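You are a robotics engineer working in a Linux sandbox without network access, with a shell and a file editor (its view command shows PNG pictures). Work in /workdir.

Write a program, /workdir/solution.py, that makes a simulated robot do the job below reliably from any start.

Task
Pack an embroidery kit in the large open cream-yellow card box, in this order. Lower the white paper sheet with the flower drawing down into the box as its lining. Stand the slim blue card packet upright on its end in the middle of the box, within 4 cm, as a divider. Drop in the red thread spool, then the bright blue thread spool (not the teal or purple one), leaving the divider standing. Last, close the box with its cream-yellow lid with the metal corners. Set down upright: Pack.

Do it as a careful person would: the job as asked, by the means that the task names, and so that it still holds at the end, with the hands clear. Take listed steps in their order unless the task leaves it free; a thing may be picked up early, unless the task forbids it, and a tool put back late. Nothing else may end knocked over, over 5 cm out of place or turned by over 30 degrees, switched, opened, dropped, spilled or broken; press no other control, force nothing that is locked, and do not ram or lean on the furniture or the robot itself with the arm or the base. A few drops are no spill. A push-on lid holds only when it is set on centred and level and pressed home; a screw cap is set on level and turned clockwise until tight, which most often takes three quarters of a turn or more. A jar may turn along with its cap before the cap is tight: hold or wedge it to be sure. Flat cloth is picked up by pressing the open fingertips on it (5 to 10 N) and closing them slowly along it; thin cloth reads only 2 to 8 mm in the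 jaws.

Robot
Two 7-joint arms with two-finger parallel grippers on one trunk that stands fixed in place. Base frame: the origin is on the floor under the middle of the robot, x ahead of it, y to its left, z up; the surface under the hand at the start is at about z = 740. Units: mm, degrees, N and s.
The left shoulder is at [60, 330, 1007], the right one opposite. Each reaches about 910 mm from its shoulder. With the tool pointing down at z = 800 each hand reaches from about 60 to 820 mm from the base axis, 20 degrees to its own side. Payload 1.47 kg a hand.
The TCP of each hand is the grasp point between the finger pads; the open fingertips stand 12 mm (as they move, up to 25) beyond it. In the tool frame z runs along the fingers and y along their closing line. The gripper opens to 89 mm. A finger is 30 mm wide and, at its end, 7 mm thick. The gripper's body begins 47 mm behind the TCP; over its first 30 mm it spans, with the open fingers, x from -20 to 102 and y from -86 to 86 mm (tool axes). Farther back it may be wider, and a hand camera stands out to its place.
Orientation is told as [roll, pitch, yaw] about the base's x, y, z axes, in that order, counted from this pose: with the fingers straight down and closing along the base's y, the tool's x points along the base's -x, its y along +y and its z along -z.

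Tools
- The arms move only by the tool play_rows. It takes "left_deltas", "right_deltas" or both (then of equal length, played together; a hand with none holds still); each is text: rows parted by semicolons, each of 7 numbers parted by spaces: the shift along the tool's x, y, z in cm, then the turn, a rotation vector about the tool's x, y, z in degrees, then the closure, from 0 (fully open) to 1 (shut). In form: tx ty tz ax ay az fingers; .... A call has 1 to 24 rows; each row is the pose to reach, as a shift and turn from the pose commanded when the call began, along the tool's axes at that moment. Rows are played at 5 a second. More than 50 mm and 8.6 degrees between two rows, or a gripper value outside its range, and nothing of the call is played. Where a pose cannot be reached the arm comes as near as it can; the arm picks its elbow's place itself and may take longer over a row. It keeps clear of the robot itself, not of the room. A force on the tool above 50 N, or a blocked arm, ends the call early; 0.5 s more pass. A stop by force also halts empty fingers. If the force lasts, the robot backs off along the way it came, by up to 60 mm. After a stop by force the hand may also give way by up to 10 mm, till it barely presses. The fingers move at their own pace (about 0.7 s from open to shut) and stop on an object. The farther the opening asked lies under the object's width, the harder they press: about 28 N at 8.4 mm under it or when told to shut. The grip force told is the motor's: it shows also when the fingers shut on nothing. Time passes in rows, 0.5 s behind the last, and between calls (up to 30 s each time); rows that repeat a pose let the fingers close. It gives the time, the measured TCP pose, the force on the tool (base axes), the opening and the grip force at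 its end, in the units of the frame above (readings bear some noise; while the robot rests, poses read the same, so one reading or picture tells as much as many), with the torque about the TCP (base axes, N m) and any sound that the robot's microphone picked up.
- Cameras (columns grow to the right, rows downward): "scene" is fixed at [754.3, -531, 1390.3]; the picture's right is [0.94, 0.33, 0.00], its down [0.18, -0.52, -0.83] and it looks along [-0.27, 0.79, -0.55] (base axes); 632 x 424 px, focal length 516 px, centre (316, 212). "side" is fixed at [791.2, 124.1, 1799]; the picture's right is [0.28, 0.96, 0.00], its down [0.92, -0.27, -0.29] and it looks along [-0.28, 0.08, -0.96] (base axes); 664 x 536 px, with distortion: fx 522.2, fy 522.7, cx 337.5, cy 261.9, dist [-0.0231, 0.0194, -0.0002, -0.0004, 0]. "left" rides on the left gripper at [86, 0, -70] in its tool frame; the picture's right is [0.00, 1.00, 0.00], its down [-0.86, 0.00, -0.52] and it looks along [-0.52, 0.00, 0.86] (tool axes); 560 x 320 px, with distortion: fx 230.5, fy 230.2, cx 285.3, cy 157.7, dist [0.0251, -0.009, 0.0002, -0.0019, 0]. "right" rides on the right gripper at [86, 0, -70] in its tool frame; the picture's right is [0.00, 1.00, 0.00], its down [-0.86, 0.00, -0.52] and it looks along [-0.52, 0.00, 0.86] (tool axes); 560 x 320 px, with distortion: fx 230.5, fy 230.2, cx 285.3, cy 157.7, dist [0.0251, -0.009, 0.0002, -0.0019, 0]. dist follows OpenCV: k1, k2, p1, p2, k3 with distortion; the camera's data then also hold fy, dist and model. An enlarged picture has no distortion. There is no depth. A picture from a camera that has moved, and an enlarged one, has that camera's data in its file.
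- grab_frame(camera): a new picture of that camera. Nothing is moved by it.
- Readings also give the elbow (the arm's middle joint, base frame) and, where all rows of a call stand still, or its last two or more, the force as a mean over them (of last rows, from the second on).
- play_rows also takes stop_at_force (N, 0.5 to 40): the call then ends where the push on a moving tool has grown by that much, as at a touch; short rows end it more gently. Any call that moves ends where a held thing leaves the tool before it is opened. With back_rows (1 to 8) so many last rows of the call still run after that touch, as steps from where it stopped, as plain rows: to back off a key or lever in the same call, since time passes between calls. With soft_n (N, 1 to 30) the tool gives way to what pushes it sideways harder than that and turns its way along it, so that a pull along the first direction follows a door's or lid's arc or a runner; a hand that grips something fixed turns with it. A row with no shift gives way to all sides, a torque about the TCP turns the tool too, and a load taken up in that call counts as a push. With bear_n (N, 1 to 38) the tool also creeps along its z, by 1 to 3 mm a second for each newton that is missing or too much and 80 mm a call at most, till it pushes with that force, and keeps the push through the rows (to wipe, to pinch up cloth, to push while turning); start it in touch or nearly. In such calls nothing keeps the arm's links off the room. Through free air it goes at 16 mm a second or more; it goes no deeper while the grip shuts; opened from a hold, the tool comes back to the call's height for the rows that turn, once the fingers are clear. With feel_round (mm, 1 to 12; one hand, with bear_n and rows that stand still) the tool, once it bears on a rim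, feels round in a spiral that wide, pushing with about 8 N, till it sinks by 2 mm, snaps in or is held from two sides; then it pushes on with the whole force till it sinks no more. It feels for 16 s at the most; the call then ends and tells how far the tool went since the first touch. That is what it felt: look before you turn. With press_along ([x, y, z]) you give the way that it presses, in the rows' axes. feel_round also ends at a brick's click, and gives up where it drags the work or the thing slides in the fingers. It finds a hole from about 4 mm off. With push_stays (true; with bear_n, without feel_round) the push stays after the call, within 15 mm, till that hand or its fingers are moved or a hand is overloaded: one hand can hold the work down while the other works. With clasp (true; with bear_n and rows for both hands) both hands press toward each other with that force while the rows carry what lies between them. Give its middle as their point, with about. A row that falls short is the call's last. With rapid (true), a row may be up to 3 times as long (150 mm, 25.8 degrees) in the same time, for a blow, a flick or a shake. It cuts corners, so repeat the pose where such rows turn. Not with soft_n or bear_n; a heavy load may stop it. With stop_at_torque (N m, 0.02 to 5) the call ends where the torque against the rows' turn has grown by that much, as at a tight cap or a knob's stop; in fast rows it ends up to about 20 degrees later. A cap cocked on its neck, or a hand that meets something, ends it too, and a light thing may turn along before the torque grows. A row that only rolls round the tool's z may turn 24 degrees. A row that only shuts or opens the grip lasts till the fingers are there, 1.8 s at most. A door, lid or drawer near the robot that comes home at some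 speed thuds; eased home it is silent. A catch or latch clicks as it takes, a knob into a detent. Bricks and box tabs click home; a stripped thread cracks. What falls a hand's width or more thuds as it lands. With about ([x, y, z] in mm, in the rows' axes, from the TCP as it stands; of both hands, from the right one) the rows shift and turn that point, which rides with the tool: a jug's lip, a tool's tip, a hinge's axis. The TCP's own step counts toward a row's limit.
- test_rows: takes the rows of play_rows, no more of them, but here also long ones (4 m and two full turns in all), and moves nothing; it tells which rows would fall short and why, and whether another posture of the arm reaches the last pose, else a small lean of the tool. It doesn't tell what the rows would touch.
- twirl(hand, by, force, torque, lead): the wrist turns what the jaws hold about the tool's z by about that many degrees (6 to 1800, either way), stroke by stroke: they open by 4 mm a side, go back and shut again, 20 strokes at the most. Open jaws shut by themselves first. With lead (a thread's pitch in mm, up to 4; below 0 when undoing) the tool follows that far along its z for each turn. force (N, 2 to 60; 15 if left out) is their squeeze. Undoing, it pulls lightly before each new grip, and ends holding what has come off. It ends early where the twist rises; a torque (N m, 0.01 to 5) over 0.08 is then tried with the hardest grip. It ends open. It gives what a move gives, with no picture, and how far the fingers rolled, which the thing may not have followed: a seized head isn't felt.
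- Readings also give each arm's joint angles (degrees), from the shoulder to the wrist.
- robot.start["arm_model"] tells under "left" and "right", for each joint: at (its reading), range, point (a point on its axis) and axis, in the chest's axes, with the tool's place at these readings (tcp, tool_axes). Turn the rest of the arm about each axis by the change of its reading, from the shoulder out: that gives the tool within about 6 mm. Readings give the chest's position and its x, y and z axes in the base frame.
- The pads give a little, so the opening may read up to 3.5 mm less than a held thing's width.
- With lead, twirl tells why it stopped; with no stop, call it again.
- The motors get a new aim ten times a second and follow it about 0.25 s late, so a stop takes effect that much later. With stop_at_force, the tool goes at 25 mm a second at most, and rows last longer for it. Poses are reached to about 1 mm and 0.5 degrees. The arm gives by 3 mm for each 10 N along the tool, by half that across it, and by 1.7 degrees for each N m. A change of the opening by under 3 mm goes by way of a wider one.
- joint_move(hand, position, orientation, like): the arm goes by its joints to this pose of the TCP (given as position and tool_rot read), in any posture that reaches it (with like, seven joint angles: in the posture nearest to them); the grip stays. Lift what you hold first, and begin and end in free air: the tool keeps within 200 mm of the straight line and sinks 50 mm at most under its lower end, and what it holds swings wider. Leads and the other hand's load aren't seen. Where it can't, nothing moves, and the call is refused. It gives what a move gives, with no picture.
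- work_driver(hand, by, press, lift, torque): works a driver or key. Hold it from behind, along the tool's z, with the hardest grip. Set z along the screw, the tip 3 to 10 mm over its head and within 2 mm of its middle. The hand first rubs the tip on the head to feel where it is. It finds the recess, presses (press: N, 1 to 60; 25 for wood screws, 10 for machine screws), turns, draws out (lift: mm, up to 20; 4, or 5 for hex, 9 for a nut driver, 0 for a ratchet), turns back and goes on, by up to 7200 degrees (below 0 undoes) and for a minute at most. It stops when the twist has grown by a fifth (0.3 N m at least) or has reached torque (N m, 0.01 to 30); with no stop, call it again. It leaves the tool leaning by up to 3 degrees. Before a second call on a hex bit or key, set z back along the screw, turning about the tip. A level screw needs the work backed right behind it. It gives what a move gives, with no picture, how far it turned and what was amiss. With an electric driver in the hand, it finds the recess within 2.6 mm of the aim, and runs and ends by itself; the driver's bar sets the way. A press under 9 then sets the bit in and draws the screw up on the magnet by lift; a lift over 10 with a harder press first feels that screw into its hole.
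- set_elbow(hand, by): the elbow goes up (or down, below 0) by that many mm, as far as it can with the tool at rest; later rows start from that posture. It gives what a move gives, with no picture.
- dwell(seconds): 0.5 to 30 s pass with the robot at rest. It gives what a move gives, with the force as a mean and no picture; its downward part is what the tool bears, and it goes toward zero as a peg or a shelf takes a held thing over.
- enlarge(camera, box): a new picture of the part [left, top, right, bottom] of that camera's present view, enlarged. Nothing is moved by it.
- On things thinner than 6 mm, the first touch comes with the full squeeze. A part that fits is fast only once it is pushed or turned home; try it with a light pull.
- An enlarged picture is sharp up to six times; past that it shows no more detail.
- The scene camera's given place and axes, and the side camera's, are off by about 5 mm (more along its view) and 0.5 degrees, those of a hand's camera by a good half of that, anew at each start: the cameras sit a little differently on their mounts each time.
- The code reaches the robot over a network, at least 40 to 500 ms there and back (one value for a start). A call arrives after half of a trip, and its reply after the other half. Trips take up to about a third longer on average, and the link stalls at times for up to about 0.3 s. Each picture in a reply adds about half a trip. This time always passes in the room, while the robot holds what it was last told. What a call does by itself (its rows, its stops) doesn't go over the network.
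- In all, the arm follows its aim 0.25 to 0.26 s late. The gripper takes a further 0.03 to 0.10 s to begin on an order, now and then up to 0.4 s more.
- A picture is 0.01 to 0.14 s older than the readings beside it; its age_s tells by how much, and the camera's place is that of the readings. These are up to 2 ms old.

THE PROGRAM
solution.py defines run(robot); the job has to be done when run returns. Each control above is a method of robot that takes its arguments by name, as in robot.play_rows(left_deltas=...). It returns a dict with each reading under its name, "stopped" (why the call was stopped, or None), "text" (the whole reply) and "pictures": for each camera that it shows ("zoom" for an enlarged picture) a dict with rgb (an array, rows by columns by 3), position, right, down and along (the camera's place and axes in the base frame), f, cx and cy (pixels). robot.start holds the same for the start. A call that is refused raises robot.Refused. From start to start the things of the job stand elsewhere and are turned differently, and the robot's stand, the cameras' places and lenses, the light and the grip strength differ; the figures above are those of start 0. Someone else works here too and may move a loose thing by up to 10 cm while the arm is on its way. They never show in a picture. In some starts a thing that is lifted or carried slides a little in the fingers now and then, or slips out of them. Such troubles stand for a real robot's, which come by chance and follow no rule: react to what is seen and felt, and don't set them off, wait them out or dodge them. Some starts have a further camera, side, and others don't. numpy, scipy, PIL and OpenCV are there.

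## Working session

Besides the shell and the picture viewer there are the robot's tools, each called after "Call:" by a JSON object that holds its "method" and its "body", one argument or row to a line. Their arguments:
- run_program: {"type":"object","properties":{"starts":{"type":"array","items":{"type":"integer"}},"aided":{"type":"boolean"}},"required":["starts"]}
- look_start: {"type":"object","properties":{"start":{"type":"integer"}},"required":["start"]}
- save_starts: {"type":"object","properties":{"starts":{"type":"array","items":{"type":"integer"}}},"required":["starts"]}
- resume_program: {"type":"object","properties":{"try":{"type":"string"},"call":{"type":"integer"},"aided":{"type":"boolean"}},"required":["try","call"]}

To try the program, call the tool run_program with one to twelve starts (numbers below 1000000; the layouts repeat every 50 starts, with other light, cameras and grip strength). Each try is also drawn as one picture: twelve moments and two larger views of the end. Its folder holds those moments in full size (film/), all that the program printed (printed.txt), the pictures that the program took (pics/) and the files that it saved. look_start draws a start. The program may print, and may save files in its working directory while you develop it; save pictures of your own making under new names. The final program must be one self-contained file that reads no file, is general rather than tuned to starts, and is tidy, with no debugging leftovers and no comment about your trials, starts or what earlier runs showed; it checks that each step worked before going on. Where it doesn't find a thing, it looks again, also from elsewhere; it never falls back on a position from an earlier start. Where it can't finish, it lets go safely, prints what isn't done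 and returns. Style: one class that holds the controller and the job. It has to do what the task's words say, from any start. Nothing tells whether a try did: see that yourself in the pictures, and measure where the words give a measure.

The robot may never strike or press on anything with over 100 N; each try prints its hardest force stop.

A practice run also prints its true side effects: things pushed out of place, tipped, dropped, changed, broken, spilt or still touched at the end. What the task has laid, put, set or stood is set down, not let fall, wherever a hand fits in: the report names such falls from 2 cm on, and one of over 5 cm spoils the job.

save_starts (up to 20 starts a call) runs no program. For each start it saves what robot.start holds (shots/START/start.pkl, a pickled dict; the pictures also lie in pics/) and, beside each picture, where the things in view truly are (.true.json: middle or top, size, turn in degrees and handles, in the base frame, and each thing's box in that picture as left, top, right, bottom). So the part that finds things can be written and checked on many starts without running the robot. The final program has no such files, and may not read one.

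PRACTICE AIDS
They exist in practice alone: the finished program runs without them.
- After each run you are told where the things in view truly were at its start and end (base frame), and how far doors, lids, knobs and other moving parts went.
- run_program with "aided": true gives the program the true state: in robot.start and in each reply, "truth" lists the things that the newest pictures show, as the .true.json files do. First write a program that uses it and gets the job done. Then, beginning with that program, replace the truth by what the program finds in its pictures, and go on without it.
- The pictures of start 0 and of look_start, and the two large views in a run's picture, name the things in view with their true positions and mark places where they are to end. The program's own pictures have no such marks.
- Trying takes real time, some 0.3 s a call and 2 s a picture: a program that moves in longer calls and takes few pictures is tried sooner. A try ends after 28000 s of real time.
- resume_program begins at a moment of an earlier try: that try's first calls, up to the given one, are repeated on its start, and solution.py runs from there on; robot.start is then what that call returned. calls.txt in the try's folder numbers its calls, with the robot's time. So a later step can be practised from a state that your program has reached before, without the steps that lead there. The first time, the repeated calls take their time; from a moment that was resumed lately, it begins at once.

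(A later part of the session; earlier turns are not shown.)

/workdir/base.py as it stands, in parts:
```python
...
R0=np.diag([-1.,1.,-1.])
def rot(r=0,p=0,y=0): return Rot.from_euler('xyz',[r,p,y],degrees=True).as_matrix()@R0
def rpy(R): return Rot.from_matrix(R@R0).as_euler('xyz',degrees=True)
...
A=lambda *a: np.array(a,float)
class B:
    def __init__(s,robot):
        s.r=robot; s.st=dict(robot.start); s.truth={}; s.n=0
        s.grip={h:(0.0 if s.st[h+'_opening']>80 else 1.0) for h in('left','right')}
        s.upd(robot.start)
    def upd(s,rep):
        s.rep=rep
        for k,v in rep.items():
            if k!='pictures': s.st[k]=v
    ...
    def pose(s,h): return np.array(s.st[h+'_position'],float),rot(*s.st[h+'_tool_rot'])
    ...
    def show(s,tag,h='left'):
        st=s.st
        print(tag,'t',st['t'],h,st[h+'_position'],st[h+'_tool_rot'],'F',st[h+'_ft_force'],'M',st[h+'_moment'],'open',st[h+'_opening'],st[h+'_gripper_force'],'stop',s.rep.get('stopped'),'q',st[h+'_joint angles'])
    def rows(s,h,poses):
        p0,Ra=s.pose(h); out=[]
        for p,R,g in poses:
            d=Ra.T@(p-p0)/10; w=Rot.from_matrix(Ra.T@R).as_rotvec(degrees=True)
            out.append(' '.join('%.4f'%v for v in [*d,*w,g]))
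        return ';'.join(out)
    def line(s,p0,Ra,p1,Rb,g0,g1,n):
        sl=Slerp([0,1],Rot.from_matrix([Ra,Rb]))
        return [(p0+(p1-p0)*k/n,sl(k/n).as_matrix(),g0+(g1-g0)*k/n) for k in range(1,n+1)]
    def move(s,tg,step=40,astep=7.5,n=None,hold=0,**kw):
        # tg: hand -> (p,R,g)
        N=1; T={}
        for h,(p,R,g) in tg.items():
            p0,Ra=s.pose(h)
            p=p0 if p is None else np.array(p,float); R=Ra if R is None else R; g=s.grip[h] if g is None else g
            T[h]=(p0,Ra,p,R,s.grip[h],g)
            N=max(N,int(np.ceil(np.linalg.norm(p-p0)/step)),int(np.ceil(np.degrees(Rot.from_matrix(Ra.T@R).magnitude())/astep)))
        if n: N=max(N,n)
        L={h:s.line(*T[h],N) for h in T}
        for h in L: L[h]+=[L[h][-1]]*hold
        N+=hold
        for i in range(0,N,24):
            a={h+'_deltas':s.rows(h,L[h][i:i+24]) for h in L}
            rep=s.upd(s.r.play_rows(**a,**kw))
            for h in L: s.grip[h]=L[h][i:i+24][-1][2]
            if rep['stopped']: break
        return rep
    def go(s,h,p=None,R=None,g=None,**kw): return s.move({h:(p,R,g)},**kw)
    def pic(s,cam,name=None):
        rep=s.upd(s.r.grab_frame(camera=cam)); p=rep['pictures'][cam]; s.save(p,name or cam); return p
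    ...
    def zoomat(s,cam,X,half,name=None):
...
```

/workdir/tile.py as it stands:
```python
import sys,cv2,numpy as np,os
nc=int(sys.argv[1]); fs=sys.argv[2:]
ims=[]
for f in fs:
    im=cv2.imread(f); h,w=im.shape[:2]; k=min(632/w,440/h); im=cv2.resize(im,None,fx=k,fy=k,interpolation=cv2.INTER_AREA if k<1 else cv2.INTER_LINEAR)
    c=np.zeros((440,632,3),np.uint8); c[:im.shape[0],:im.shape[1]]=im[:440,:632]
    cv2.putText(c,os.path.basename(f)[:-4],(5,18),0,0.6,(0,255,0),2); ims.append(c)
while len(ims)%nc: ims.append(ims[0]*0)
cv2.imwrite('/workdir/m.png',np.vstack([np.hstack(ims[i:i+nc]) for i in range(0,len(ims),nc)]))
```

View /workdir/m.png

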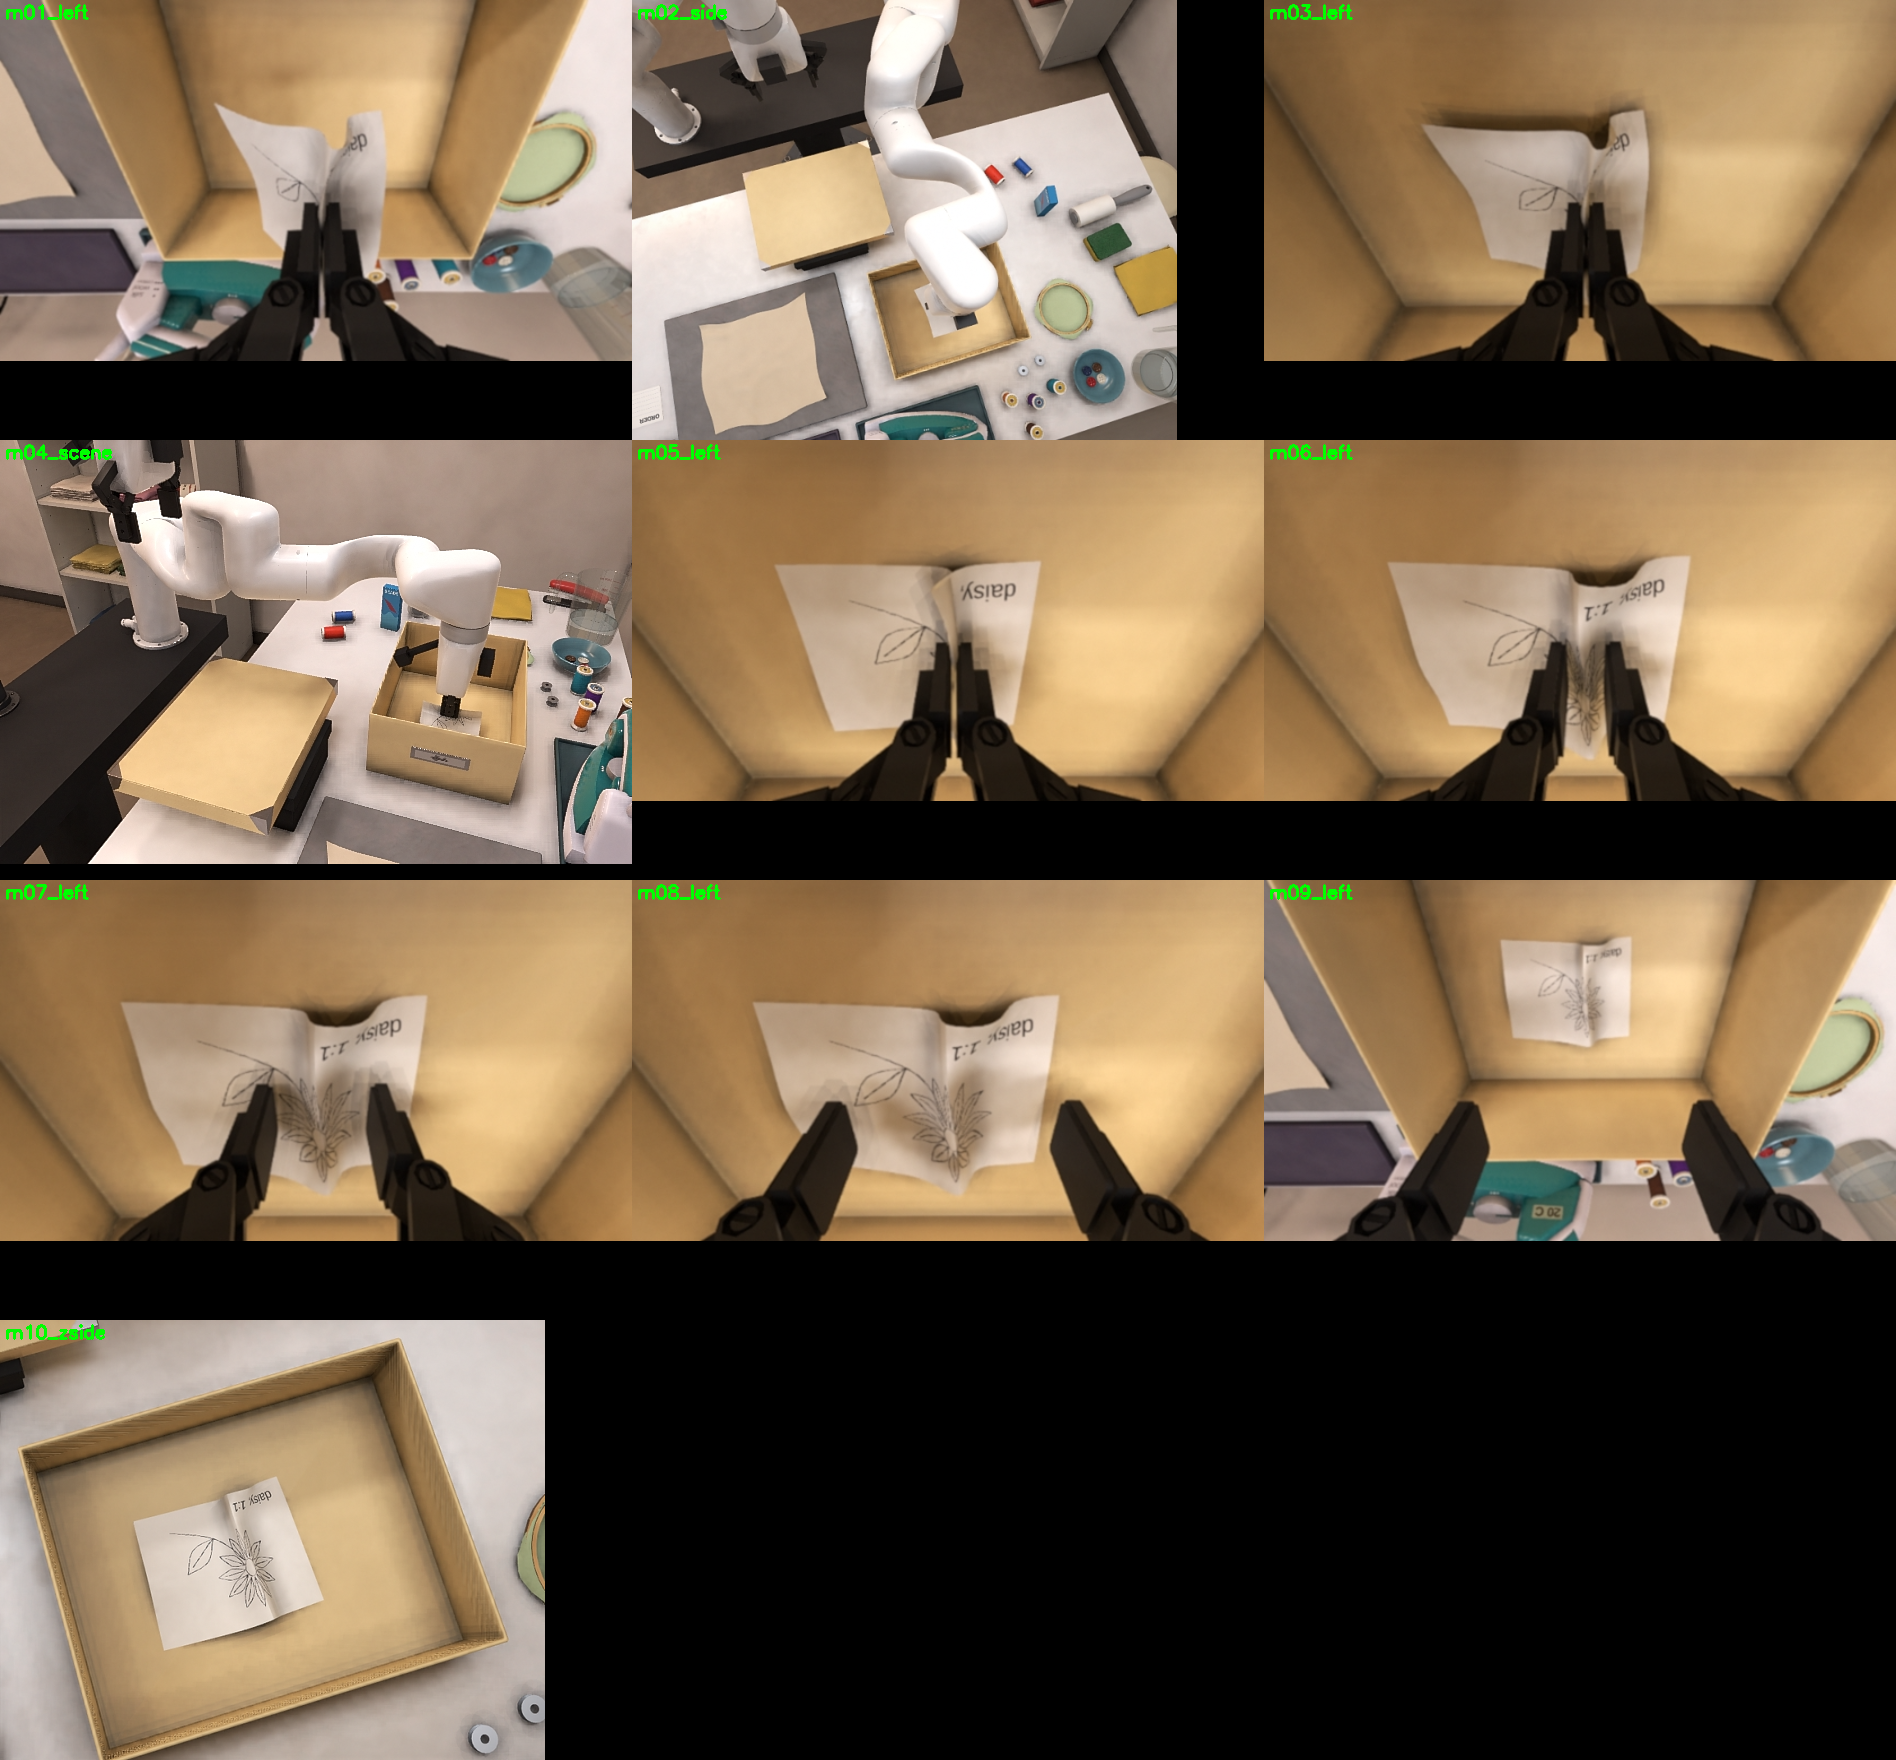

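```bash
cd /workdir; cat > kin.py <<'E'
class Arm:
    def __init__(s,m,chest):
        s.at=np.array(m['at']); s.pt=np.array(m['point'])+chest; s.ax=np.array(m['axis']); s.ax/=np.linalg.norm(s.ax,axis=1)[:,None]
        s.tcp=np.array(m['tcp'])+chest; s.R=np.array(m['tool_axes']).T; s.rng=np.array(m['range'])
        s.R=Rot.from_matrix(s.R).as_matrix()
    def fk(s,q):
        Rs=Rot.from_rotvec(s.ax*np.radians(np.array(q)-s.at)[:,None]).as_matrix()
        R=np.eye(3); t=np.zeros(3); P=[];X=[]
        for i in range(7):
            P.append(R@s.pt[i]+t); X.append(R@s.ax[i])
            t=t+R@(s.pt[i]-Rs[i]@s.pt[i]); R=R@Rs[i]
        return R@s.tcp+t,R@s.R,np.array(P),np.array(X)
    def ik(s,p,R,q,it=40):
        q=np.array(q,float)
        for k in range(it):
            c,Rc,P,X=s.fk(q)
            e=np.r_[(p-c)/300,Rot.from_matrix(R@Rc.T).as_rotvec(),-0.3*np.radians(q[2])]
            J=np.vstack([np.cross(X,c-P).T/300,X.T,[0,0,0.3,0,0,0,0]])
            d=np.linalg.solve(J.T@J+1e-3*np.eye(7),J.T@e); d*=min(1,0.5/np.abs(d).max())
            q+=np.degrees(d)
            if np.abs(d).max()<1e-4: break
        c,Rc,P,X=s.fk(q)
        return q,np.linalg.norm(p-c)
    def seed(s,p):
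        a=np.degrees(np.arctan2(*(p-s.pt[0])[1::-1]))
        return np.array([a*s.ax[0][2],10,0,90,0,80,0.])
    def solve(s,p,R):
        p=np.array(p,float); q=s.seed(p)
        _,Rc,_,X=s.fk(q); w=Rot.from_matrix(R@Rc.T).as_rotvec(degrees=True); q[6]=w@X[6]
        q,e=s.ik(p,R,q); q[6]=(q[6]+180)%360-180
        return q,e
E
cat > t1.py <<'E'
exec(open('base.py').read()); exec(open('kin.py').read())
np.set_printoptions(precision=1,suppress=True,linewidth=150)
d=pickle.load(open('shots/0/start.pkl','rb'))
L=Arm(d['arm_model']['left'],np.array(d['chest position'])); Rr=Arm(d['arm_model']['right'],np.array(d['chest position']))
for q in ([-155.8, -69.8, 95.2, 27.5, 75.6, 105.2, 176.0],[-111.6, -28.4, 118.6, 136.7, 43.3, 37.1, 157.3]):
    p,R,P,X=L.fk(q); print(p,rpy(R))
p,R,P,X=L.fk(np.zeros(7)); print(p,rpy(R)); print(P,X)
p,R,P,X=Rr.fk(np.zeros(7)); print(p,rpy(R)); print(P,X)
for p in ([480,300,753],[740,220,770],[740,220,990],[770,189,980],[741,58,980],[270,490,835],[438,657,835],[661,473,835]):
    for y in (0,-90,180,90):
        print(p,y,*L.solve(p,rot(0,0,y)))
E
python3 t1.py
```

```text
[740.4 220.6 966.8] [ 0.3 -0.3  0.4]
[478.8 298.8 767.2] [ 0.3 -0.   4. ]
[ -41.   329.7 1889.3] [-180.    0.    0.]
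[[  60.   329.8 1006.9]
 [  60.   329.8 1006.9]
 [  60.   329.8 1299.9]
 [ 112.5  329.9 1299.9]
 [  34.9  329.8 1642.5]
 [  34.9  329.8 1642.5]
 [ -41.   329.8 1739.5]] [[ 0.  0. -1.]
 [-0.  1.  0.]
 [ 0. -0. -1.]
 [-0.  1.  0.]
 [-0.  0. -1.]
 [-0.  1.  0.]
 [-0.  0. -1.]]
[ -41.2 -330.2 1889.1] [180.  -0.   0.]
[[  60.  -330.2 1006.9]
 [  60.  -330.2 1006.9]
 [  59.9 -330.2 1299.9]
 [ 112.5 -330.2 1299.9]
 [  34.9 -330.2 1642.3]
 [  34.9 -330.2 1642.3]
 [ -41.1 -330.2 1739.3]] [[ 0.  0.  1.]
 [-0.  1.  0.]
 [-0.  0.  1.]
 [-0.  1. -0.]
 [-0.  0.  1.]
 [-0.  1. -0.]
 [-0.  0.  1.]]
[480, 300, 753] 0 [   4.1   15.3   -0.   139.3   -0.    25.5 -175.9] 4.08387362217973e-07
[480, 300, 753] -90 [  4.1  15.3  -0.  139.3  -0.   25.5  94.1] 4.0841973697613887e-07
[480, 300, 753] 180 [  4.1  15.3  -0.  139.3  -0.   25.5   4.1] 4.0839151318259585e-07
[480, 300, 753] 90 [  4.1  15.3  -0.  139.3  -0.   25.5 -85.9] 4.083590207480328e-07
[740, 220, 770] 0 [   9.2   58.    -0.    61.4    0.    60.6 -170.8] 1.4602998127444618e-05
[740, 220, 770] -90 [ 9.2 58.  -0.  61.4  0.  60.6 99.2] 1.4547149830885014e-05
[740, 220, 770] 180 [ 9.2 58.  -0.  61.4  0.  60.6  9.2] 1.4587435071606654e-05
[740, 220, 770] 90 [  9.2  58.   -0.   61.4   0.   60.6 -80.8] 1.464347195075694e-05
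[740, 220, 990] 0 [   9.2   62.5   -0.    17.     0.   100.3 -170.8] 5.284175008580598
[740, 220, 990] -90 [  9.2  62.5  -0.   17.    0.  100.3  99.2] 5.242136238896451
[740, 220, 990] 180 [  9.2  62.5  -0.   17.    0.  100.3   9.2] 5.272488613615389
[740, 220, 990] 90 [  9.2  62.5  -0.   16.9   0.  100.3 -80.8] 5.314498995328303
[770, 189, 980] 0 [  11.2   55.4   -0.    33.4    0.    90.8 -168.8] 36.05889651424932
[770, 189, 980] -90 [ 11.2  55.4  -0.   33.4   0.   90.8 101.2] 36.02820038918205
[770, 189, 980] 180 [11.2 55.4 -0.  33.4  0.  90.8 11.2] 36.04873533613942
[770, 189, 980] 90 [ 11.2  55.4  -0.   33.4   0.   90.8 -78.8] 36.079430976904604
[741, 58, 980] 0 [  21.8   55.9   -0.    33.     0.    90.6 -158.2] 44.23958908481521
[741, 58, 980] -90 [ 21.8  55.9  -0.   33.    0.   90.6 111.8] 44.20549870400123
[741, 58, 980] 180 [21.8 55.9 -0.  33.   0.  90.6 21.8] 44.22013842696649
[741, 58, 980] 90 [ 21.8  55.9  -0.   33.    0.   90.6 -68.2] 44.25422836511692
[270, 490, 835] 0 [-37.3 -28.9   0.  167.8  -0.   41.1 142.7] 5.129689776175397e-07
[270, 490, 835] -90 [-37.3 -28.9   0.  167.8  -0.   41.1  52.7] 5.127403952922943e-07
[270, 490, 835] 180 [-37.3 -28.9   0.  167.7  -0.   41.1 -37.3] 5.142355471540034e-07
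[270, 490, 835] 90 [ -37.3  -28.9    0.   167.7   -0.    41.1 -127.3] 5.144588215900906e-07
[438, 657, 835] 0 [-40.9  15.8  -0.  120.2   0.   44.  139.1] 1.5705222567667953e-06
[438, 657, 835] -90 [-40.9  15.8  -0.  120.2   0.   44.   49.1] 1.5706232696206705e-06
[438, 657, 835] 180 [-40.9  15.8  -0.  120.2   0.   44.  -40.9] 1.5692201466069831e-06
[438, 657, 835] 90 [ -40.9   15.8   -0.   120.2    0.    44.  -130.9] 1.5691195550860546e-06
[661, 473, 835] 0 [-13.4  36.3  -0.   88.2   0.   55.5 166.6] 4.0651362998504794e-06
[661, 473, 835] -90 [-13.4  36.3  -0.   88.3   0.   55.5  76.6] 4.0626506003159005e-06
[661, 473, 835] 180 [-13.4  36.3  -0.   88.2   0.   55.5 -13.4] 4.066689961061958e-06
[661, 473, 835] 90 [ -13.4   36.3   -0.    88.2    0.    55.5 -103.4] 4.06918074367661e-06
```

```bash
cd /workdir; python3 - <<'E'
s=open('base.py').read()
s=s.replace("""        s.upd(robot.start)
""","""        s.upd(robot.start)
        am=robot.start.get('arm_model')
        s.arm={h:Arm(am[h],np.array(robot.start['chest position'])) for h in('left','right')}
""",1)
s=s.replace("""    def line(s,p0,Ra,p1,Rb,g0,g1,n):
        sl=Slerp([0,1],Rot.from_matrix([Ra,Rb]))
        return [(p0+(p1-p0)*k/n,sl(k/n).as_matrix(),g0+(g1-g0)*k/n) for k in range(1,n+1)]
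""","""    def line(s,p0,Ra,p1,Rb,g0,g1,dy,n):
        t0,y0=swing(Ra); t1,y1=swing(Rb)
        return [(p0+(p1-p0)*k/n,unswing(t0+(t1-t0)*k/n,y0+dy*k/n),g0+(g1-g0)*k/n) for k in range(1,n+1)]
    def dyaw(s,h,p,R):
        p0,Ra=s.pose(h); dy=(swing(R)[1]-swing(Ra)[1]+180)%360-180
        if abs(dy)<3 and np.linalg.norm(p-p0)<100: return dy
        arm=s.arm[h]; q=s.st[h+'_joint angles']; qt,_=arm.solve(p,R)
        sg=1 if h=='left' else -1
        az=lambda v: np.degrees(np.arctan2(*(v-arm.pt[0])[1::-1]))
        pred=q[6]+sg*(dy-az(p)+az(p0))
        return dy+sg*360*round((qt[6]-pred)/360)
""")
s=s.replace("T[h]=(p0,Ra,p,R,s.grip[h],g)","dy=s.dyaw(h,p,R); T[h]=(p0,Ra,p,R,s.grip[h],g,dy)")
s=s.replace("int(np.ceil(np.degrees(Rot.from_matrix(Ra.T@R).magnitude())/astep))","int(np.ceil(np.hypot(dy,np.linalg.norm(swing(R)[0]-swing(Ra)[0]))/astep))")
s=s.replace("""        for i in range(0,N,24):
            a={h+'_deltas':s.rows(h,L[h][i:i+24]) for h in L}""","""        for i in range(0,N,20):
            a={h+'_deltas':s.rows(h,L[h][i:i+20]) for h in L}""").replace("L[h][i:i+24][-1][2]","L[h][i:i+20][-1][2]")
s=s.replace("class B:","""def swing(R):
    z=R[:,2]; ax=np.cross([0,0,-1.],z); n=np.linalg.norm(ax)
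    t=ax/max(n,1e-9)*np.degrees(np.arctan2(n,-z[2]))
    M=Rot.from_rotvec(-t,degrees=True).as_matrix()@R@R0
    return t,np.degrees(np.arctan2(M[1,0],M[0,0]))
def unswing(t,y): return Rot.from_rotvec(t,degrees=True).as_matrix()@rot(0,0,y)
def lean(deg,az,yaw): return unswing(deg*A(np.sin(np.radians(az)),-np.cos(np.radians(az)),0),yaw)
"""+open('kin.py').read()+"class B:")
open('base.py','w').write(s)
E
cat > exp3.py <<'E'
def run(robot):
    b=B(robot); h='left'
    sh=np.array(b.truth['pattern sheet']['centre'])
    b.go(h,sh+A(0,0,200),rot(0,0,184)); b.show('above')
    for gend,tag in ((0.9,'loose'),(1.0,'tight')):
        b.pic('left'); t=b.truth['pattern sheet']; print(t); sh=np.array(t['centre']); sh[2]=740
        b.go(h,sh+A(0,0,25),g=0.0); 
        b.go(h,sh+A(0,0,0),stop_at_force=3,step=3); b.show('touch')
        b.go(h,None,None,0.0,n=2,bear_n=6)
        b.go(h,None,None,gend,n=14,hold=2,bear_n=6); b.show('close')
        p,_=b.pose(h)
        b.go(h,p+A(0,0,100),step=15); b.show('lift'); b.pic('left'); print(b.truth['pattern sheet'])
        b.go(h,p+A(0,0,10),step=15); b.show('down')
        b.go(h,p+A(0,0,-10),stop_at_force=3,step=3); b.show('touch'); b.pic('left')
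        b.go(h,None,None,0.5,n=8,bear_n=3); b.show('half'); b.pic('left');print(b.truth['pattern sheet'])
        b.go(h,None,None,0.0,n=8,bear_n=3); b.show('open'); b.pic('left');print(b.truth['pattern sheet'])
        b.go(h,sh+A(0,0,150)); b.show('up')
    b.pic('left'); t=b.truth['pattern sheet']; print(t)
    b.zoomat('scene',sh,60)
E
cat base.py exp3.py > solution.py
```

```text
(no output)
```

Call:
{"method": "run_program", "body": {
  "starts": [2],
  "aided": true
}}

```text
start 2: the program ran to its end; ended at 70 s after 34 calls; force stops 0; side effects: none; picture: runs/005_start2/film.png
truly, at the start (base frame, mm): pattern sheet middle [480.0, 200.0, 740.0]; cream storage box middle [741.0, 58.0, 802.0], turned -1.0 degrees; bead pack middle [493.0, 566.0, 795.0], turned 110.0 degrees; cream storage box top [741.0, 58.0, 744.0], turned -1.0 degrees; thread spool middle [450.0, 350.0, 755.0], turned -105.0 degrees; thread spool middle [450.0, 430.0, 755.0], turned -105.0 degrees; cream storage box lid middle [430.0, -100.0, 835.0], turned 0.0 degrees; archive box lid middle [430.0, -100.0, 806.0], turned 0.0 degrees; archive box middle [430.0, -100.0, 778.0], turned 0.0 degrees
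truly, at the end (base frame, mm): pattern sheet middle [480.0, 190.0, 752.0]; cream storage box middle [741.0, 58.0, 802.0], turned -1.0 degrees; bead pack middle [493.0, 566.0, 795.0], turned 110.0 degrees; cream storage box top [741.0, 58.0, 744.0], turned -1.0 degrees; thread spool middle [450.0, 350.0, 755.0], turned -105.0 degrees; thread spool middle [450.0, 430.0, 755.0], turned -105.0 degrees; cream storage box lid middle [430.0, -100.0, 835.0], turned 0.0 degrees; archive box lid middle [430.0, -100.0, 806.0], turned 0.0 degrees; archive box middle [430.0, -100.0, 778.0], turned 0.0 degrees; lint roller middle [610.0, 610.0, 766.0], turned -85.0 degrees; embroidery hoop middle [823.0, 402.0, 744.0], turned 40.0 degrees; sponge middle [700.0, 560.0, 756.0]
0, 132.0, 740.0], [531.0, 253.0, 740.0], [426.0, 246.0, 740.0], [432.0, 128.0, 740.0]], 'top_z': 778.0}
touch t 40.2 left [481.6, 189.7, 753.3] [0.1, -0.1, -176.2] F [0.0, 0.2, -0.5] M [0.04, 0.0, -0.03] open 88.8 0.3 stop stopped in row 6 (left hand): the force on the tool changed by as much as was asked; the commanded pose now lies on the row's line, as far along as the tool got q [-11.3, 21.1, 28.1, 133.6, -20.1, 29.2, 36.8]
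close t 46.3 left [481.7, 188.9, 765.5] [0.0, 0.2, -176.2] F [-0.1, 0.4, 5.3] M [0.02, 0.06, 0.02] open 1.6 27.9 stop None q [-11.9, 19.0, 29.2, 133.9, -18.3, 30.5, 35.5]
lift t 48.6 left [481.4, 188.6, 864.6] [0.0, -0.1, -176.2] F [0.3, 0.1, -0.2] M [0.02, -0.03, -0.03] open 1.6 28.0 stop None q [-15.9, 4.2, 34.6, 131.0, -3.3, 45.6, 24.8]
{'name': 'pattern sheet', 'centre': [481.0, 189.0, 854.0], 'corners': [[534.0, 186.0, 821.0], [533.0, 198.0, 821.0], [429.0, 192.0, 876.0], [429.0, 178.0, 822.0]], 'top_z': 895.0}
down t 51.4 left [481.5, 189.8, 775.5] [0.0, 0.0, -176.2] F [0.7, 0.2, 0.6] M [-0.01, 0.03, 0.02] open 1.6 27.8 stop None q [-11.9, 17.2, 29.3, 133.9, -15.9, 31.9, 33.8]
touch t 53.4 left [482.0, 189.5, 765.7] [0.0, 0.0, -176.2] F [-0.7, 0.9, 1.4] M [-0.02, -0.01, 0.02] open 1.6 28.2 stop stopped in row 5 (left hand): the force on the tool changed by as much as was asked; the commanded pose now lies on the row's line, as far along as the tool got q [-11.0, 18.9, 28.3, 133.7, -17.4, 30.7, 34.9]
half t 61.6 left [481.8, 189.7, 764.7] [0.0, 0.1, -176.2] F [-1.6, 0.5, 1.8] M [0.0, -0.03, 0.0] open 44.5 0.6 stop None q [-10.8, 19.0, 28.0, 133.8, -17.7, 30.4, 35.0]
{'name': 'pattern sheet', 'centre': [482.0, 190.0, 755.0], 'corners': [[537.0, 153.0, 740.0], [531.0, 234.0, 740.0], [427.0, 227.0, 740.0], [432.0, 145.0, 740.0]], 'top_z': 789.0}
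open t 66.3 left [482.3, 189.0, 753.2] [0.0, 0.0, -176.2] F [-0.1, 0.1, 2.5] M [-0.03, -0.04, -0.02] open 88.7 0.5 stop None q [-9.8, 20.9, 26.7, 133.5, -19.4, 29.0, 36.3]
{'name': 'pattern sheet', 'centre': [482.0, 188.0, 750.0], 'corners': [[538.0, 131.0, 740.0], [531.0, 250.0, 741.0], [426.0, 243.0, 740.0], [433.0, 126.0, 740.0]], 'top_z': 776.0}
up t 68.8 left [482.8, 190.7, 889.2] [0.0, 0.0, -176.2] F [0.0, -0.6, 1.1] M [-0.02, 0.01, 0.0] open 88.7 0.1 stop None q [-15.0, 1.4, 33.3, 129.3, -1.0, 49.6, 22.8]
{'name': 'pattern sheet', 'centre': [480.0, 190.0, 752.0], 'corners': [[535.0, 134.0, 740.0], [529.0, 251.0, 740.0], [425.0, 246.0, 740.0], [430.0, 130.0, 740.0]], 'top_z': 778.0}
```

```bash
cd /workdir; cut -c1-170 runs/005_start2/printed.txt | head -14; python3 tile.py 3 runs/005_start2/m*.png
```

```text
above t 6.5 left [480.0, 200.7, 939.6] [0.1, -0.2, -175.9] F [-0.1, -0.5, -0.4] M [0.0, -0.01, 0.0] open 88.7 0.0 stop None q [-18.3, -4.7, 34.7, 125.9, 3.3, 58.2, 18.6]
{'name': 'pattern sheet', 'centre': [480.0, 200.0, 740.0], 'corners': [[538.0, 130.0, 740.0], [527.0, 277.0, 740.0], [422.0, 270.0, 740.0], [433.0, 122.0, 740.0]], 'top_z
touch t 11.2 left [480.8, 200.6, 753.4] [0.0, -0.2, -176.3] F [-0.1, 0.3, 0.2] M [0.04, 0.02, 0.01] open 88.7 0.1 stop stopped in row 6 (left hand): the force on the tool
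close t 19.4 left [482.4, 200.4, 766.1] [0.2, 0.2, -176.2] F [-1.7, 1.4, 5.7] M [0.07, 0.04, 0.02] open 7.9 2.9 stop None q [-15.6, 18.9, 31.2, 134.5, -19.1, 30.4, 34.7]
lift t 21.8 left [480.7, 200.2, 863.6] [0.3, 0.1, -176.3] F [0.0, 0.0, 0.2] M [-0.02, -0.01, -0.05] open 7.1 0.3 stop None q [-20.1, 3.4, 37.3, 132.3, -2.6, 44.9, 22.7]
{'name': 'pattern sheet', 'centre': [481.0, 202.0, 835.0], 'corners': [[534.0, 192.0, 803.0], [532.0, 224.0, 806.0], [428.0, 218.0, 805.0], [430.0, 181.0, 803.0]], 'top_z
down t 24.5 left [481.9, 200.7, 774.3] [0.2, 0.0, -176.3] F [0.5, 0.5, 0.9] M [0.01, 0.02, 0.01] open 7.1 0.4 stop None q [-15.5, 17.3, 31.4, 134.5, -16.7, 31.7, 32.8]
touch t 26.6 left [482.9, 200.4, 766.1] [0.3, 0.1, -176.3] F [-0.4, -0.2, 0.4] M [0.02, -0.01, -0.01] open 7.1 0.0 stop stopped in row 6 (left hand): the force on the too
half t 29.9 left [483.0, 200.9, 764.5] [0.1, 0.1, -175.8] F [-0.5, -0.2, 1.2] M [0.06, 0.0, 0.03] open 44.6 0.4 stop None q [-14.2, 19.0, 29.9, 134.3, -18.6, 30.3, 34.7]
{'name': 'pattern sheet', 'centre': [483.0, 201.0, 747.0], 'corners': [[540.0, 145.0, 740.0], [530.0, 266.0, 740.0], [425.0, 254.0, 740.0], [435.0, 139.0, 740.0]], 'top_z
open t 33.3 left [482.7, 200.2, 755.8] [0.0, 0.0, -176.3] F [0.3, 0.0, -0.2] M [0.03, -0.02, 0.0] open 88.8 0.1 stop None q [-13.3, 20.4, 28.8, 134.1, -20.2, 29.3, 35.5]
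{'name': 'pattern sheet', 'centre': [484.0, 188.0, 747.0], 'corners': [[540.0, 127.0, 740.0], [531.0, 255.0, 740.0], [426.0, 246.0, 740.0], [435.0, 121.0, 740.0]], 'top_z
up t 35.7 left [479.7, 201.0, 890.0] [0.2, 0.0, -176.2] F [-0.3, 0.8, -1.9] M [0.0, 0.02, -0.01] open 88.8 0.0 stop None q [-18.9, -0.1, 35.9, 130.6, 0.3, 49.4, 20.6]
{'name': 'pattern sheet', 'centre': [482.0, 190.0, 753.0], 'corners': [[537.0, 132.0, 740.0], [531.0, 253.0, 740.0], [426.0, 246.0, 740.0], [432.0, 128.0, 740.0]], 'top_z
```

View /workdir/m.png

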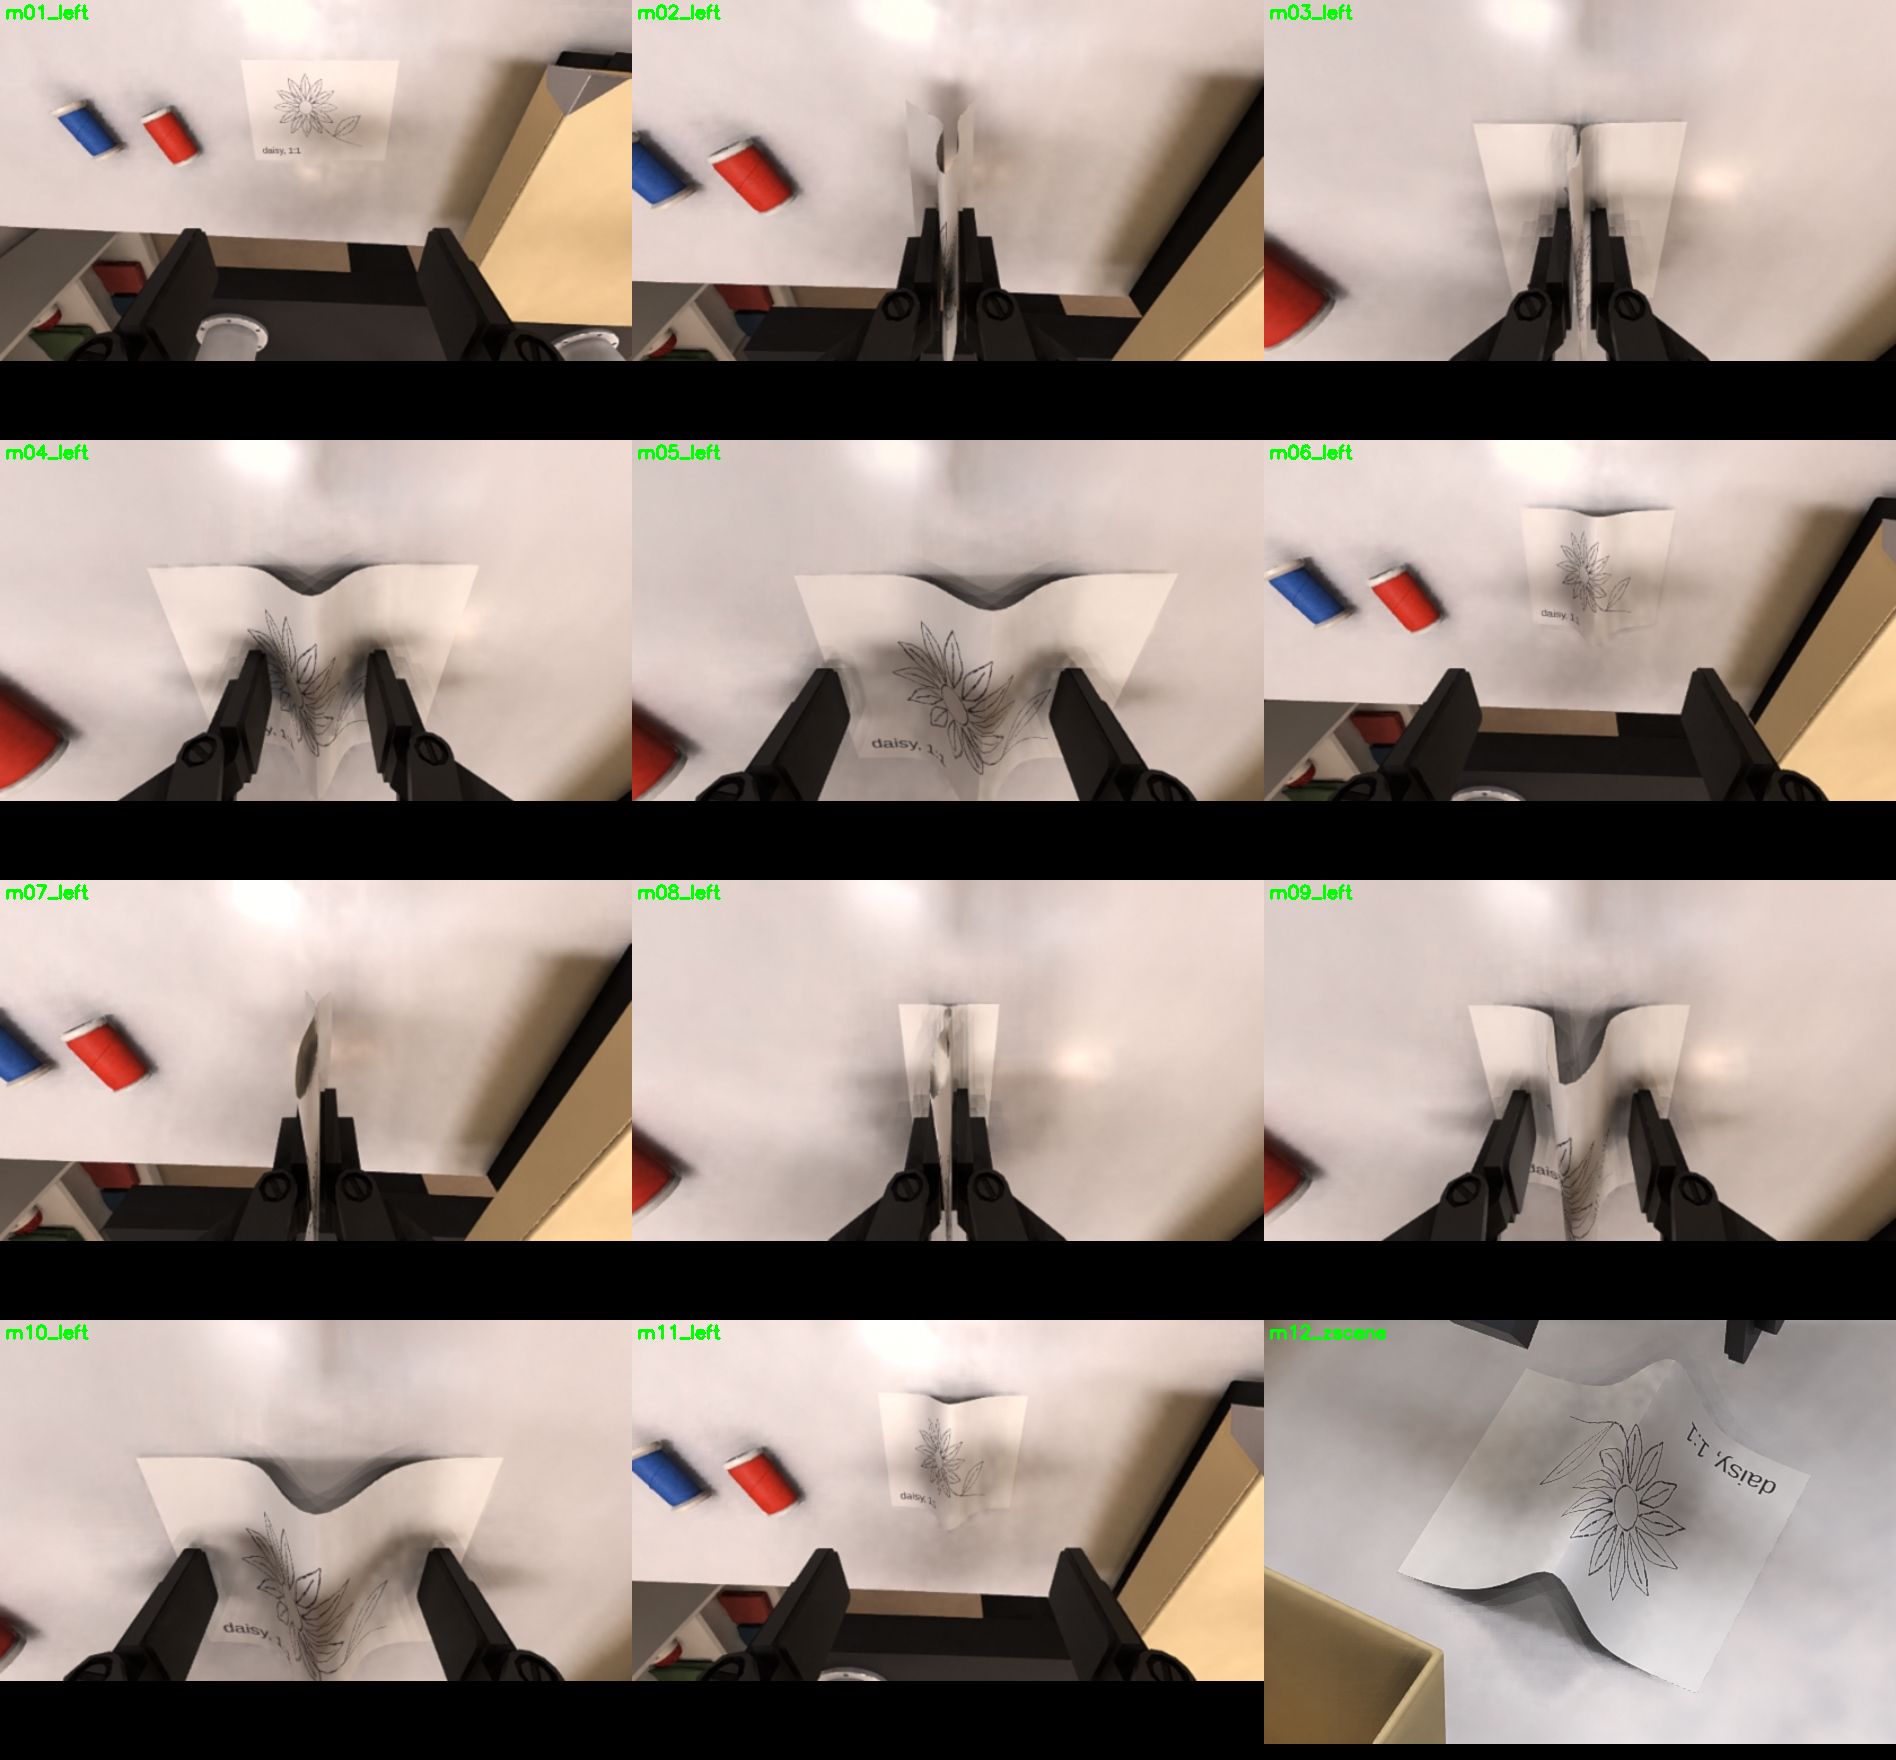

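```bash
cd /workdir; cat > exp4.py <<'E'
def run(robot):
    b=B(robot); h='left'
    sh=np.array(b.truth['pattern sheet']['centre'])
    b.go(h,sh+A(0,0,100),rot(0,0,184)); b.show('above')
    def state(tag):
        b.pic('left',tag); t=b.truth['pattern sheet']; c=np.array(t['corners']); print(tag,t['centre'],'len',np.round([np.linalg.norm(c[0]-c[1]),np.linalg.norm(c[2]-c[3])]),'top',t['top_z'],'open',b.st['left_opening'],'cz',c[:,2]); 
        return np.r_[c.mean(0)[:2],740]
    for gap in (70,55,40,28,18):
        sh=state('before%d'%gap)
        b.go(h,sh+A(0,0,20),g=0.0); 
        b.go(h,sh+A(0,0,0),stop_at_force=3,step=3)
        b.go(h,None,None,0.0,n=2,bear_n=6)
        b.go(h,None,None,1-gap/89,n=int((89-gap)/6),hold=2,bear_n=6)
        state('closed%d'%gap)
        p,_=b.pose(h)
        b.go(h,p+A(0,0,40),step=8); state('lift%d'%gap)
        b.go(h,p+A(0,0,5),step=15); b.go(h,None,None,0.0,n=4)
        b.go(h,sh+A(0,0,100))
    sh=state('after')
    b.go(h,None,None,1.0)
    for dx in (0,-35,35):
        b.go(h,sh+A(dx,0,70)); b.go(h,sh+A(dx,0,15),stop_at_force=10,step=4); b.show('press'); state('pressed')
        b.go(h,sh+A(dx,0,100)); sh=state('afterpress')
E
cat base.py exp4.py > solution.py
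```

```text
(no output)
```

Call:
{"method": "run_program", "body": {
  "starts": [2],
  "aided": true
}}

```text
start 2: the program ran to its end; ended at 120 s after 74 calls; force stops 0; side effects: none; picture: runs/006_start2/film.png
truly, at the start (base frame, mm): pattern sheet middle [480.0, 200.0, 740.0]; cream storage box middle [741.0, 58.0, 802.0], turned -1.0 degrees; bead pack middle [493.0, 566.0, 795.0], turned 110.0 degrees; cream storage box top [741.0, 58.0, 744.0], turned -1.0 degrees; thread spool middle [450.0, 350.0, 755.0], turned -105.0 degrees; thread spool middle [450.0, 430.0, 755.0], turned -105.0 degrees; cream storage box lid middle [430.0, -100.0, 835.0], turned 0.0 degrees; archive box lid middle [430.0, -100.0, 806.0], turned 0.0 degrees; archive box middle [430.0, -100.0, 778.0], turned 0.0 degrees
truly, at the end (base frame, mm): pattern sheet middle [485.0, 223.0, 748.0]; cream storage box middle [741.0, 58.0, 802.0], turned -1.0 degrees; bead pack middle [493.0, 566.0, 795.0], turned 110.0 degrees; cream storage box top [741.0, 58.0, 744.0], turned -1.0 degrees; thread spool middle [450.0, 350.0, 755.0], turned -105.0 degrees; thread spool middle [450.0, 430.0, 755.0], turned -105.0 degrees; cream storage box lid middle [430.0, -100.0, 835.0], turned 0.0 degrees; archive box lid middle [430.0, -100.0, 806.0], turned 0.0 degrees; archive box middle [430.0, -100.0, 778.0], turned 0.0 degrees; embroidery hoop middle [823.0, 402.0, 744.0], turned 40.0 degrees; lint roller middle [610.0, 610.0, 766.0], turned -85.0 degrees; sponge middle [700.0, 560.0, 756.0]; bobbin middle [915.0, 300.0, 746.0], turned -90.0 degrees; bobbin middle [925.0, 255.0, 746.0], turned -90.0 degrees
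.  92.] top 814.0 open 53.6 cz [740. 740. 759. 758.]
before40 [484.0, 204.0, 743.0] len [148. 145.] top 752.0 open 89.0 cz [740. 740. 740. 740.]
closed40 [485.0, 203.0, 748.0] len [118.  84.] top 777.0 open 39.3 cz [740. 740. 740. 740.]
lift40 [486.0, 204.0, 774.0] len [77. 77.] top 812.0 open 38.6 cz [755. 747. 740. 740.]
before28 [485.0, 204.0, 748.0] len [144. 137.] top 766.0 open 88.6 cz [740. 740. 740. 740.]
closed28 [486.0, 206.0, 748.0] len [91. 74.] top 777.0 open 27.5 cz [740. 740. 740. 740.]
lift28 [484.0, 204.0, 778.0] len [42. 59.] top 823.0 open 27.5 cz [756. 752. 740. 742.]
before18 [487.0, 207.0, 753.0] len [128. 123.] top 776.0 open 88.9 cz [740. 740. 740. 740.]
closed18 [488.0, 207.0, 754.0] len [57. 58.] top 785.0 open 17.4 cz [740. 740. 740. 740.]
lift18 [486.0, 207.0, 789.0] len [28. 29.] top 829.0 open 16.7 cz [760. 759. 756. 756.]
after [488.0, 207.0, 753.0] len [121. 121.] top 778.0 open 88.5 cz [740. 740. 740. 740.]
press t 102.0 left [489.3, 207.2, 765.3] [-0.2, 0.2, -175.7] F [0.3, -0.2, 0.3] M [0.0, -0.01, -0.04] open 0.0 23.4 stop stopped in row 13 (left hand): the force on the tool changed by as much as was asked; the commanded pose now lies on the row's line, as far along as the tool got q [-14.2, 19.3, 29.1, 133.4, -18.8, 30.8, 34.0]
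pressed [488.0, 210.0, 745.0] len [141. 142.] top 764.0 open 0.0 cz [745. 764. 760. 747.]
afterpress [487.0, 216.0, 748.0] len [131. 132.] top 767.0 open 0.0 cz [740. 740. 740. 740.]
press t 109.6 left [453.5, 215.9, 765.3] [-0.2, 0.2, -175.7] F [-0.4, -0.4, 1.2] M [-0.01, -0.02, 0.0] open 0.0 23.0 stop stopped in row 13 (left hand): the force on the tool changed by as much as was asked; the commanded pose now lies on the row's line, as far along as the tool got q [-15.5, 13.6, 30.0, 141.4, -15.3, 27.4, 31.8]
pressed [487.0, 216.0, 745.0] len [140. 142.] top 763.0 open 0.0 cz [745. 763. 760. 747.]
afterpress [486.0, 219.0, 748.0] len [131. 134.] top 768.0 open 0.0 cz [740. 740. 740. 740.]
press t 117.5 left [523.0, 218.5, 765.4] [-0.2, 0.4, -175.8] F [-0.1, -0.5, 2.2] M [-0.03, -0.03, -0.01] open 0.0 22.4 stop stopped in row 15 (left hand): the force on the tool changed by as much as was asked; the commanded pose now lies on the row's line, as far along as the tool got q [-13.4, 23.3, 26.5, 126.9, -19.3, 33.2, 31.7]
pressed [486.0, 220.0, 745.0] len [140. 142.] top 764.0 open 0.0 cz [746. 764. 760. 746.]
afterpress [485.0, 223.0, 748.0] len [132. 134.] top 767.0 open 0.0 cz [740. 740. 740. 740.]
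```

```bash
cd /workdir; cut -c1-170 runs/006_start2/printed.txt | head -8; cd runs/006_start2; python3 ../../tile.py 3 m02* m03* m04* m05* m06* m07* m08* m09* m10* m16* m17* m18*
```

```text
above t 6.5 left [480.3, 200.4, 839.3] [0.1, 0.2, -176.1] F [-0.2, -0.4, -0.6] M [-0.01, -0.02, 0.0] open 88.7 0.0 stop None q [-22.7, 7.1, 40.0, 133.6, -7.0, 40.9, 26.2]
before70 [480.0, 200.0, 740.0] len [147. 148.] top 741.0 open 88.7 cz [740. 740. 740. 740.]
closed70 [483.0, 199.0, 746.0] len [129. 127.] top 765.0 open 68.5 cz [740. 740. 740. 740.]
lift70 [481.0, 204.0, 740.0] len [147. 148.] top 741.0 open 69.9 cz [740. 740. 740. 740.]
before55 [481.0, 204.0, 740.0] len [147. 148.] top 741.0 open 88.7 cz [740. 740. 740. 740.]
closed55 [484.0, 204.0, 747.0] len [117. 110.] top 772.0 open 53.8 cz [740. 740. 740. 740.]
lift55 [482.0, 202.0, 773.0] len [113.  92.] top 814.0 open 53.6 cz [740. 740. 759. 758.]
before40 [484.0, 204.0, 743.0] len [148. 145.] top 752.0 open 89.0 cz [740. 740. 740. 740.]Traceback (most recent call last):
  File "/workdir/runs/006_start2/../../tile.py", line 5, in <module>
    im=cv2.imread(f); h,w=im.shape[:2]; k=min(632/w,440/h); im=cv2.resize(im,None,fx=k,fy=k,interpolation=cv2.INTER_AREA if k<1 else cv2.INTER_LINEAR)
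                          ^^^^^^^^
AttributeError: 'NoneType' object has no attribute 'shape'
```

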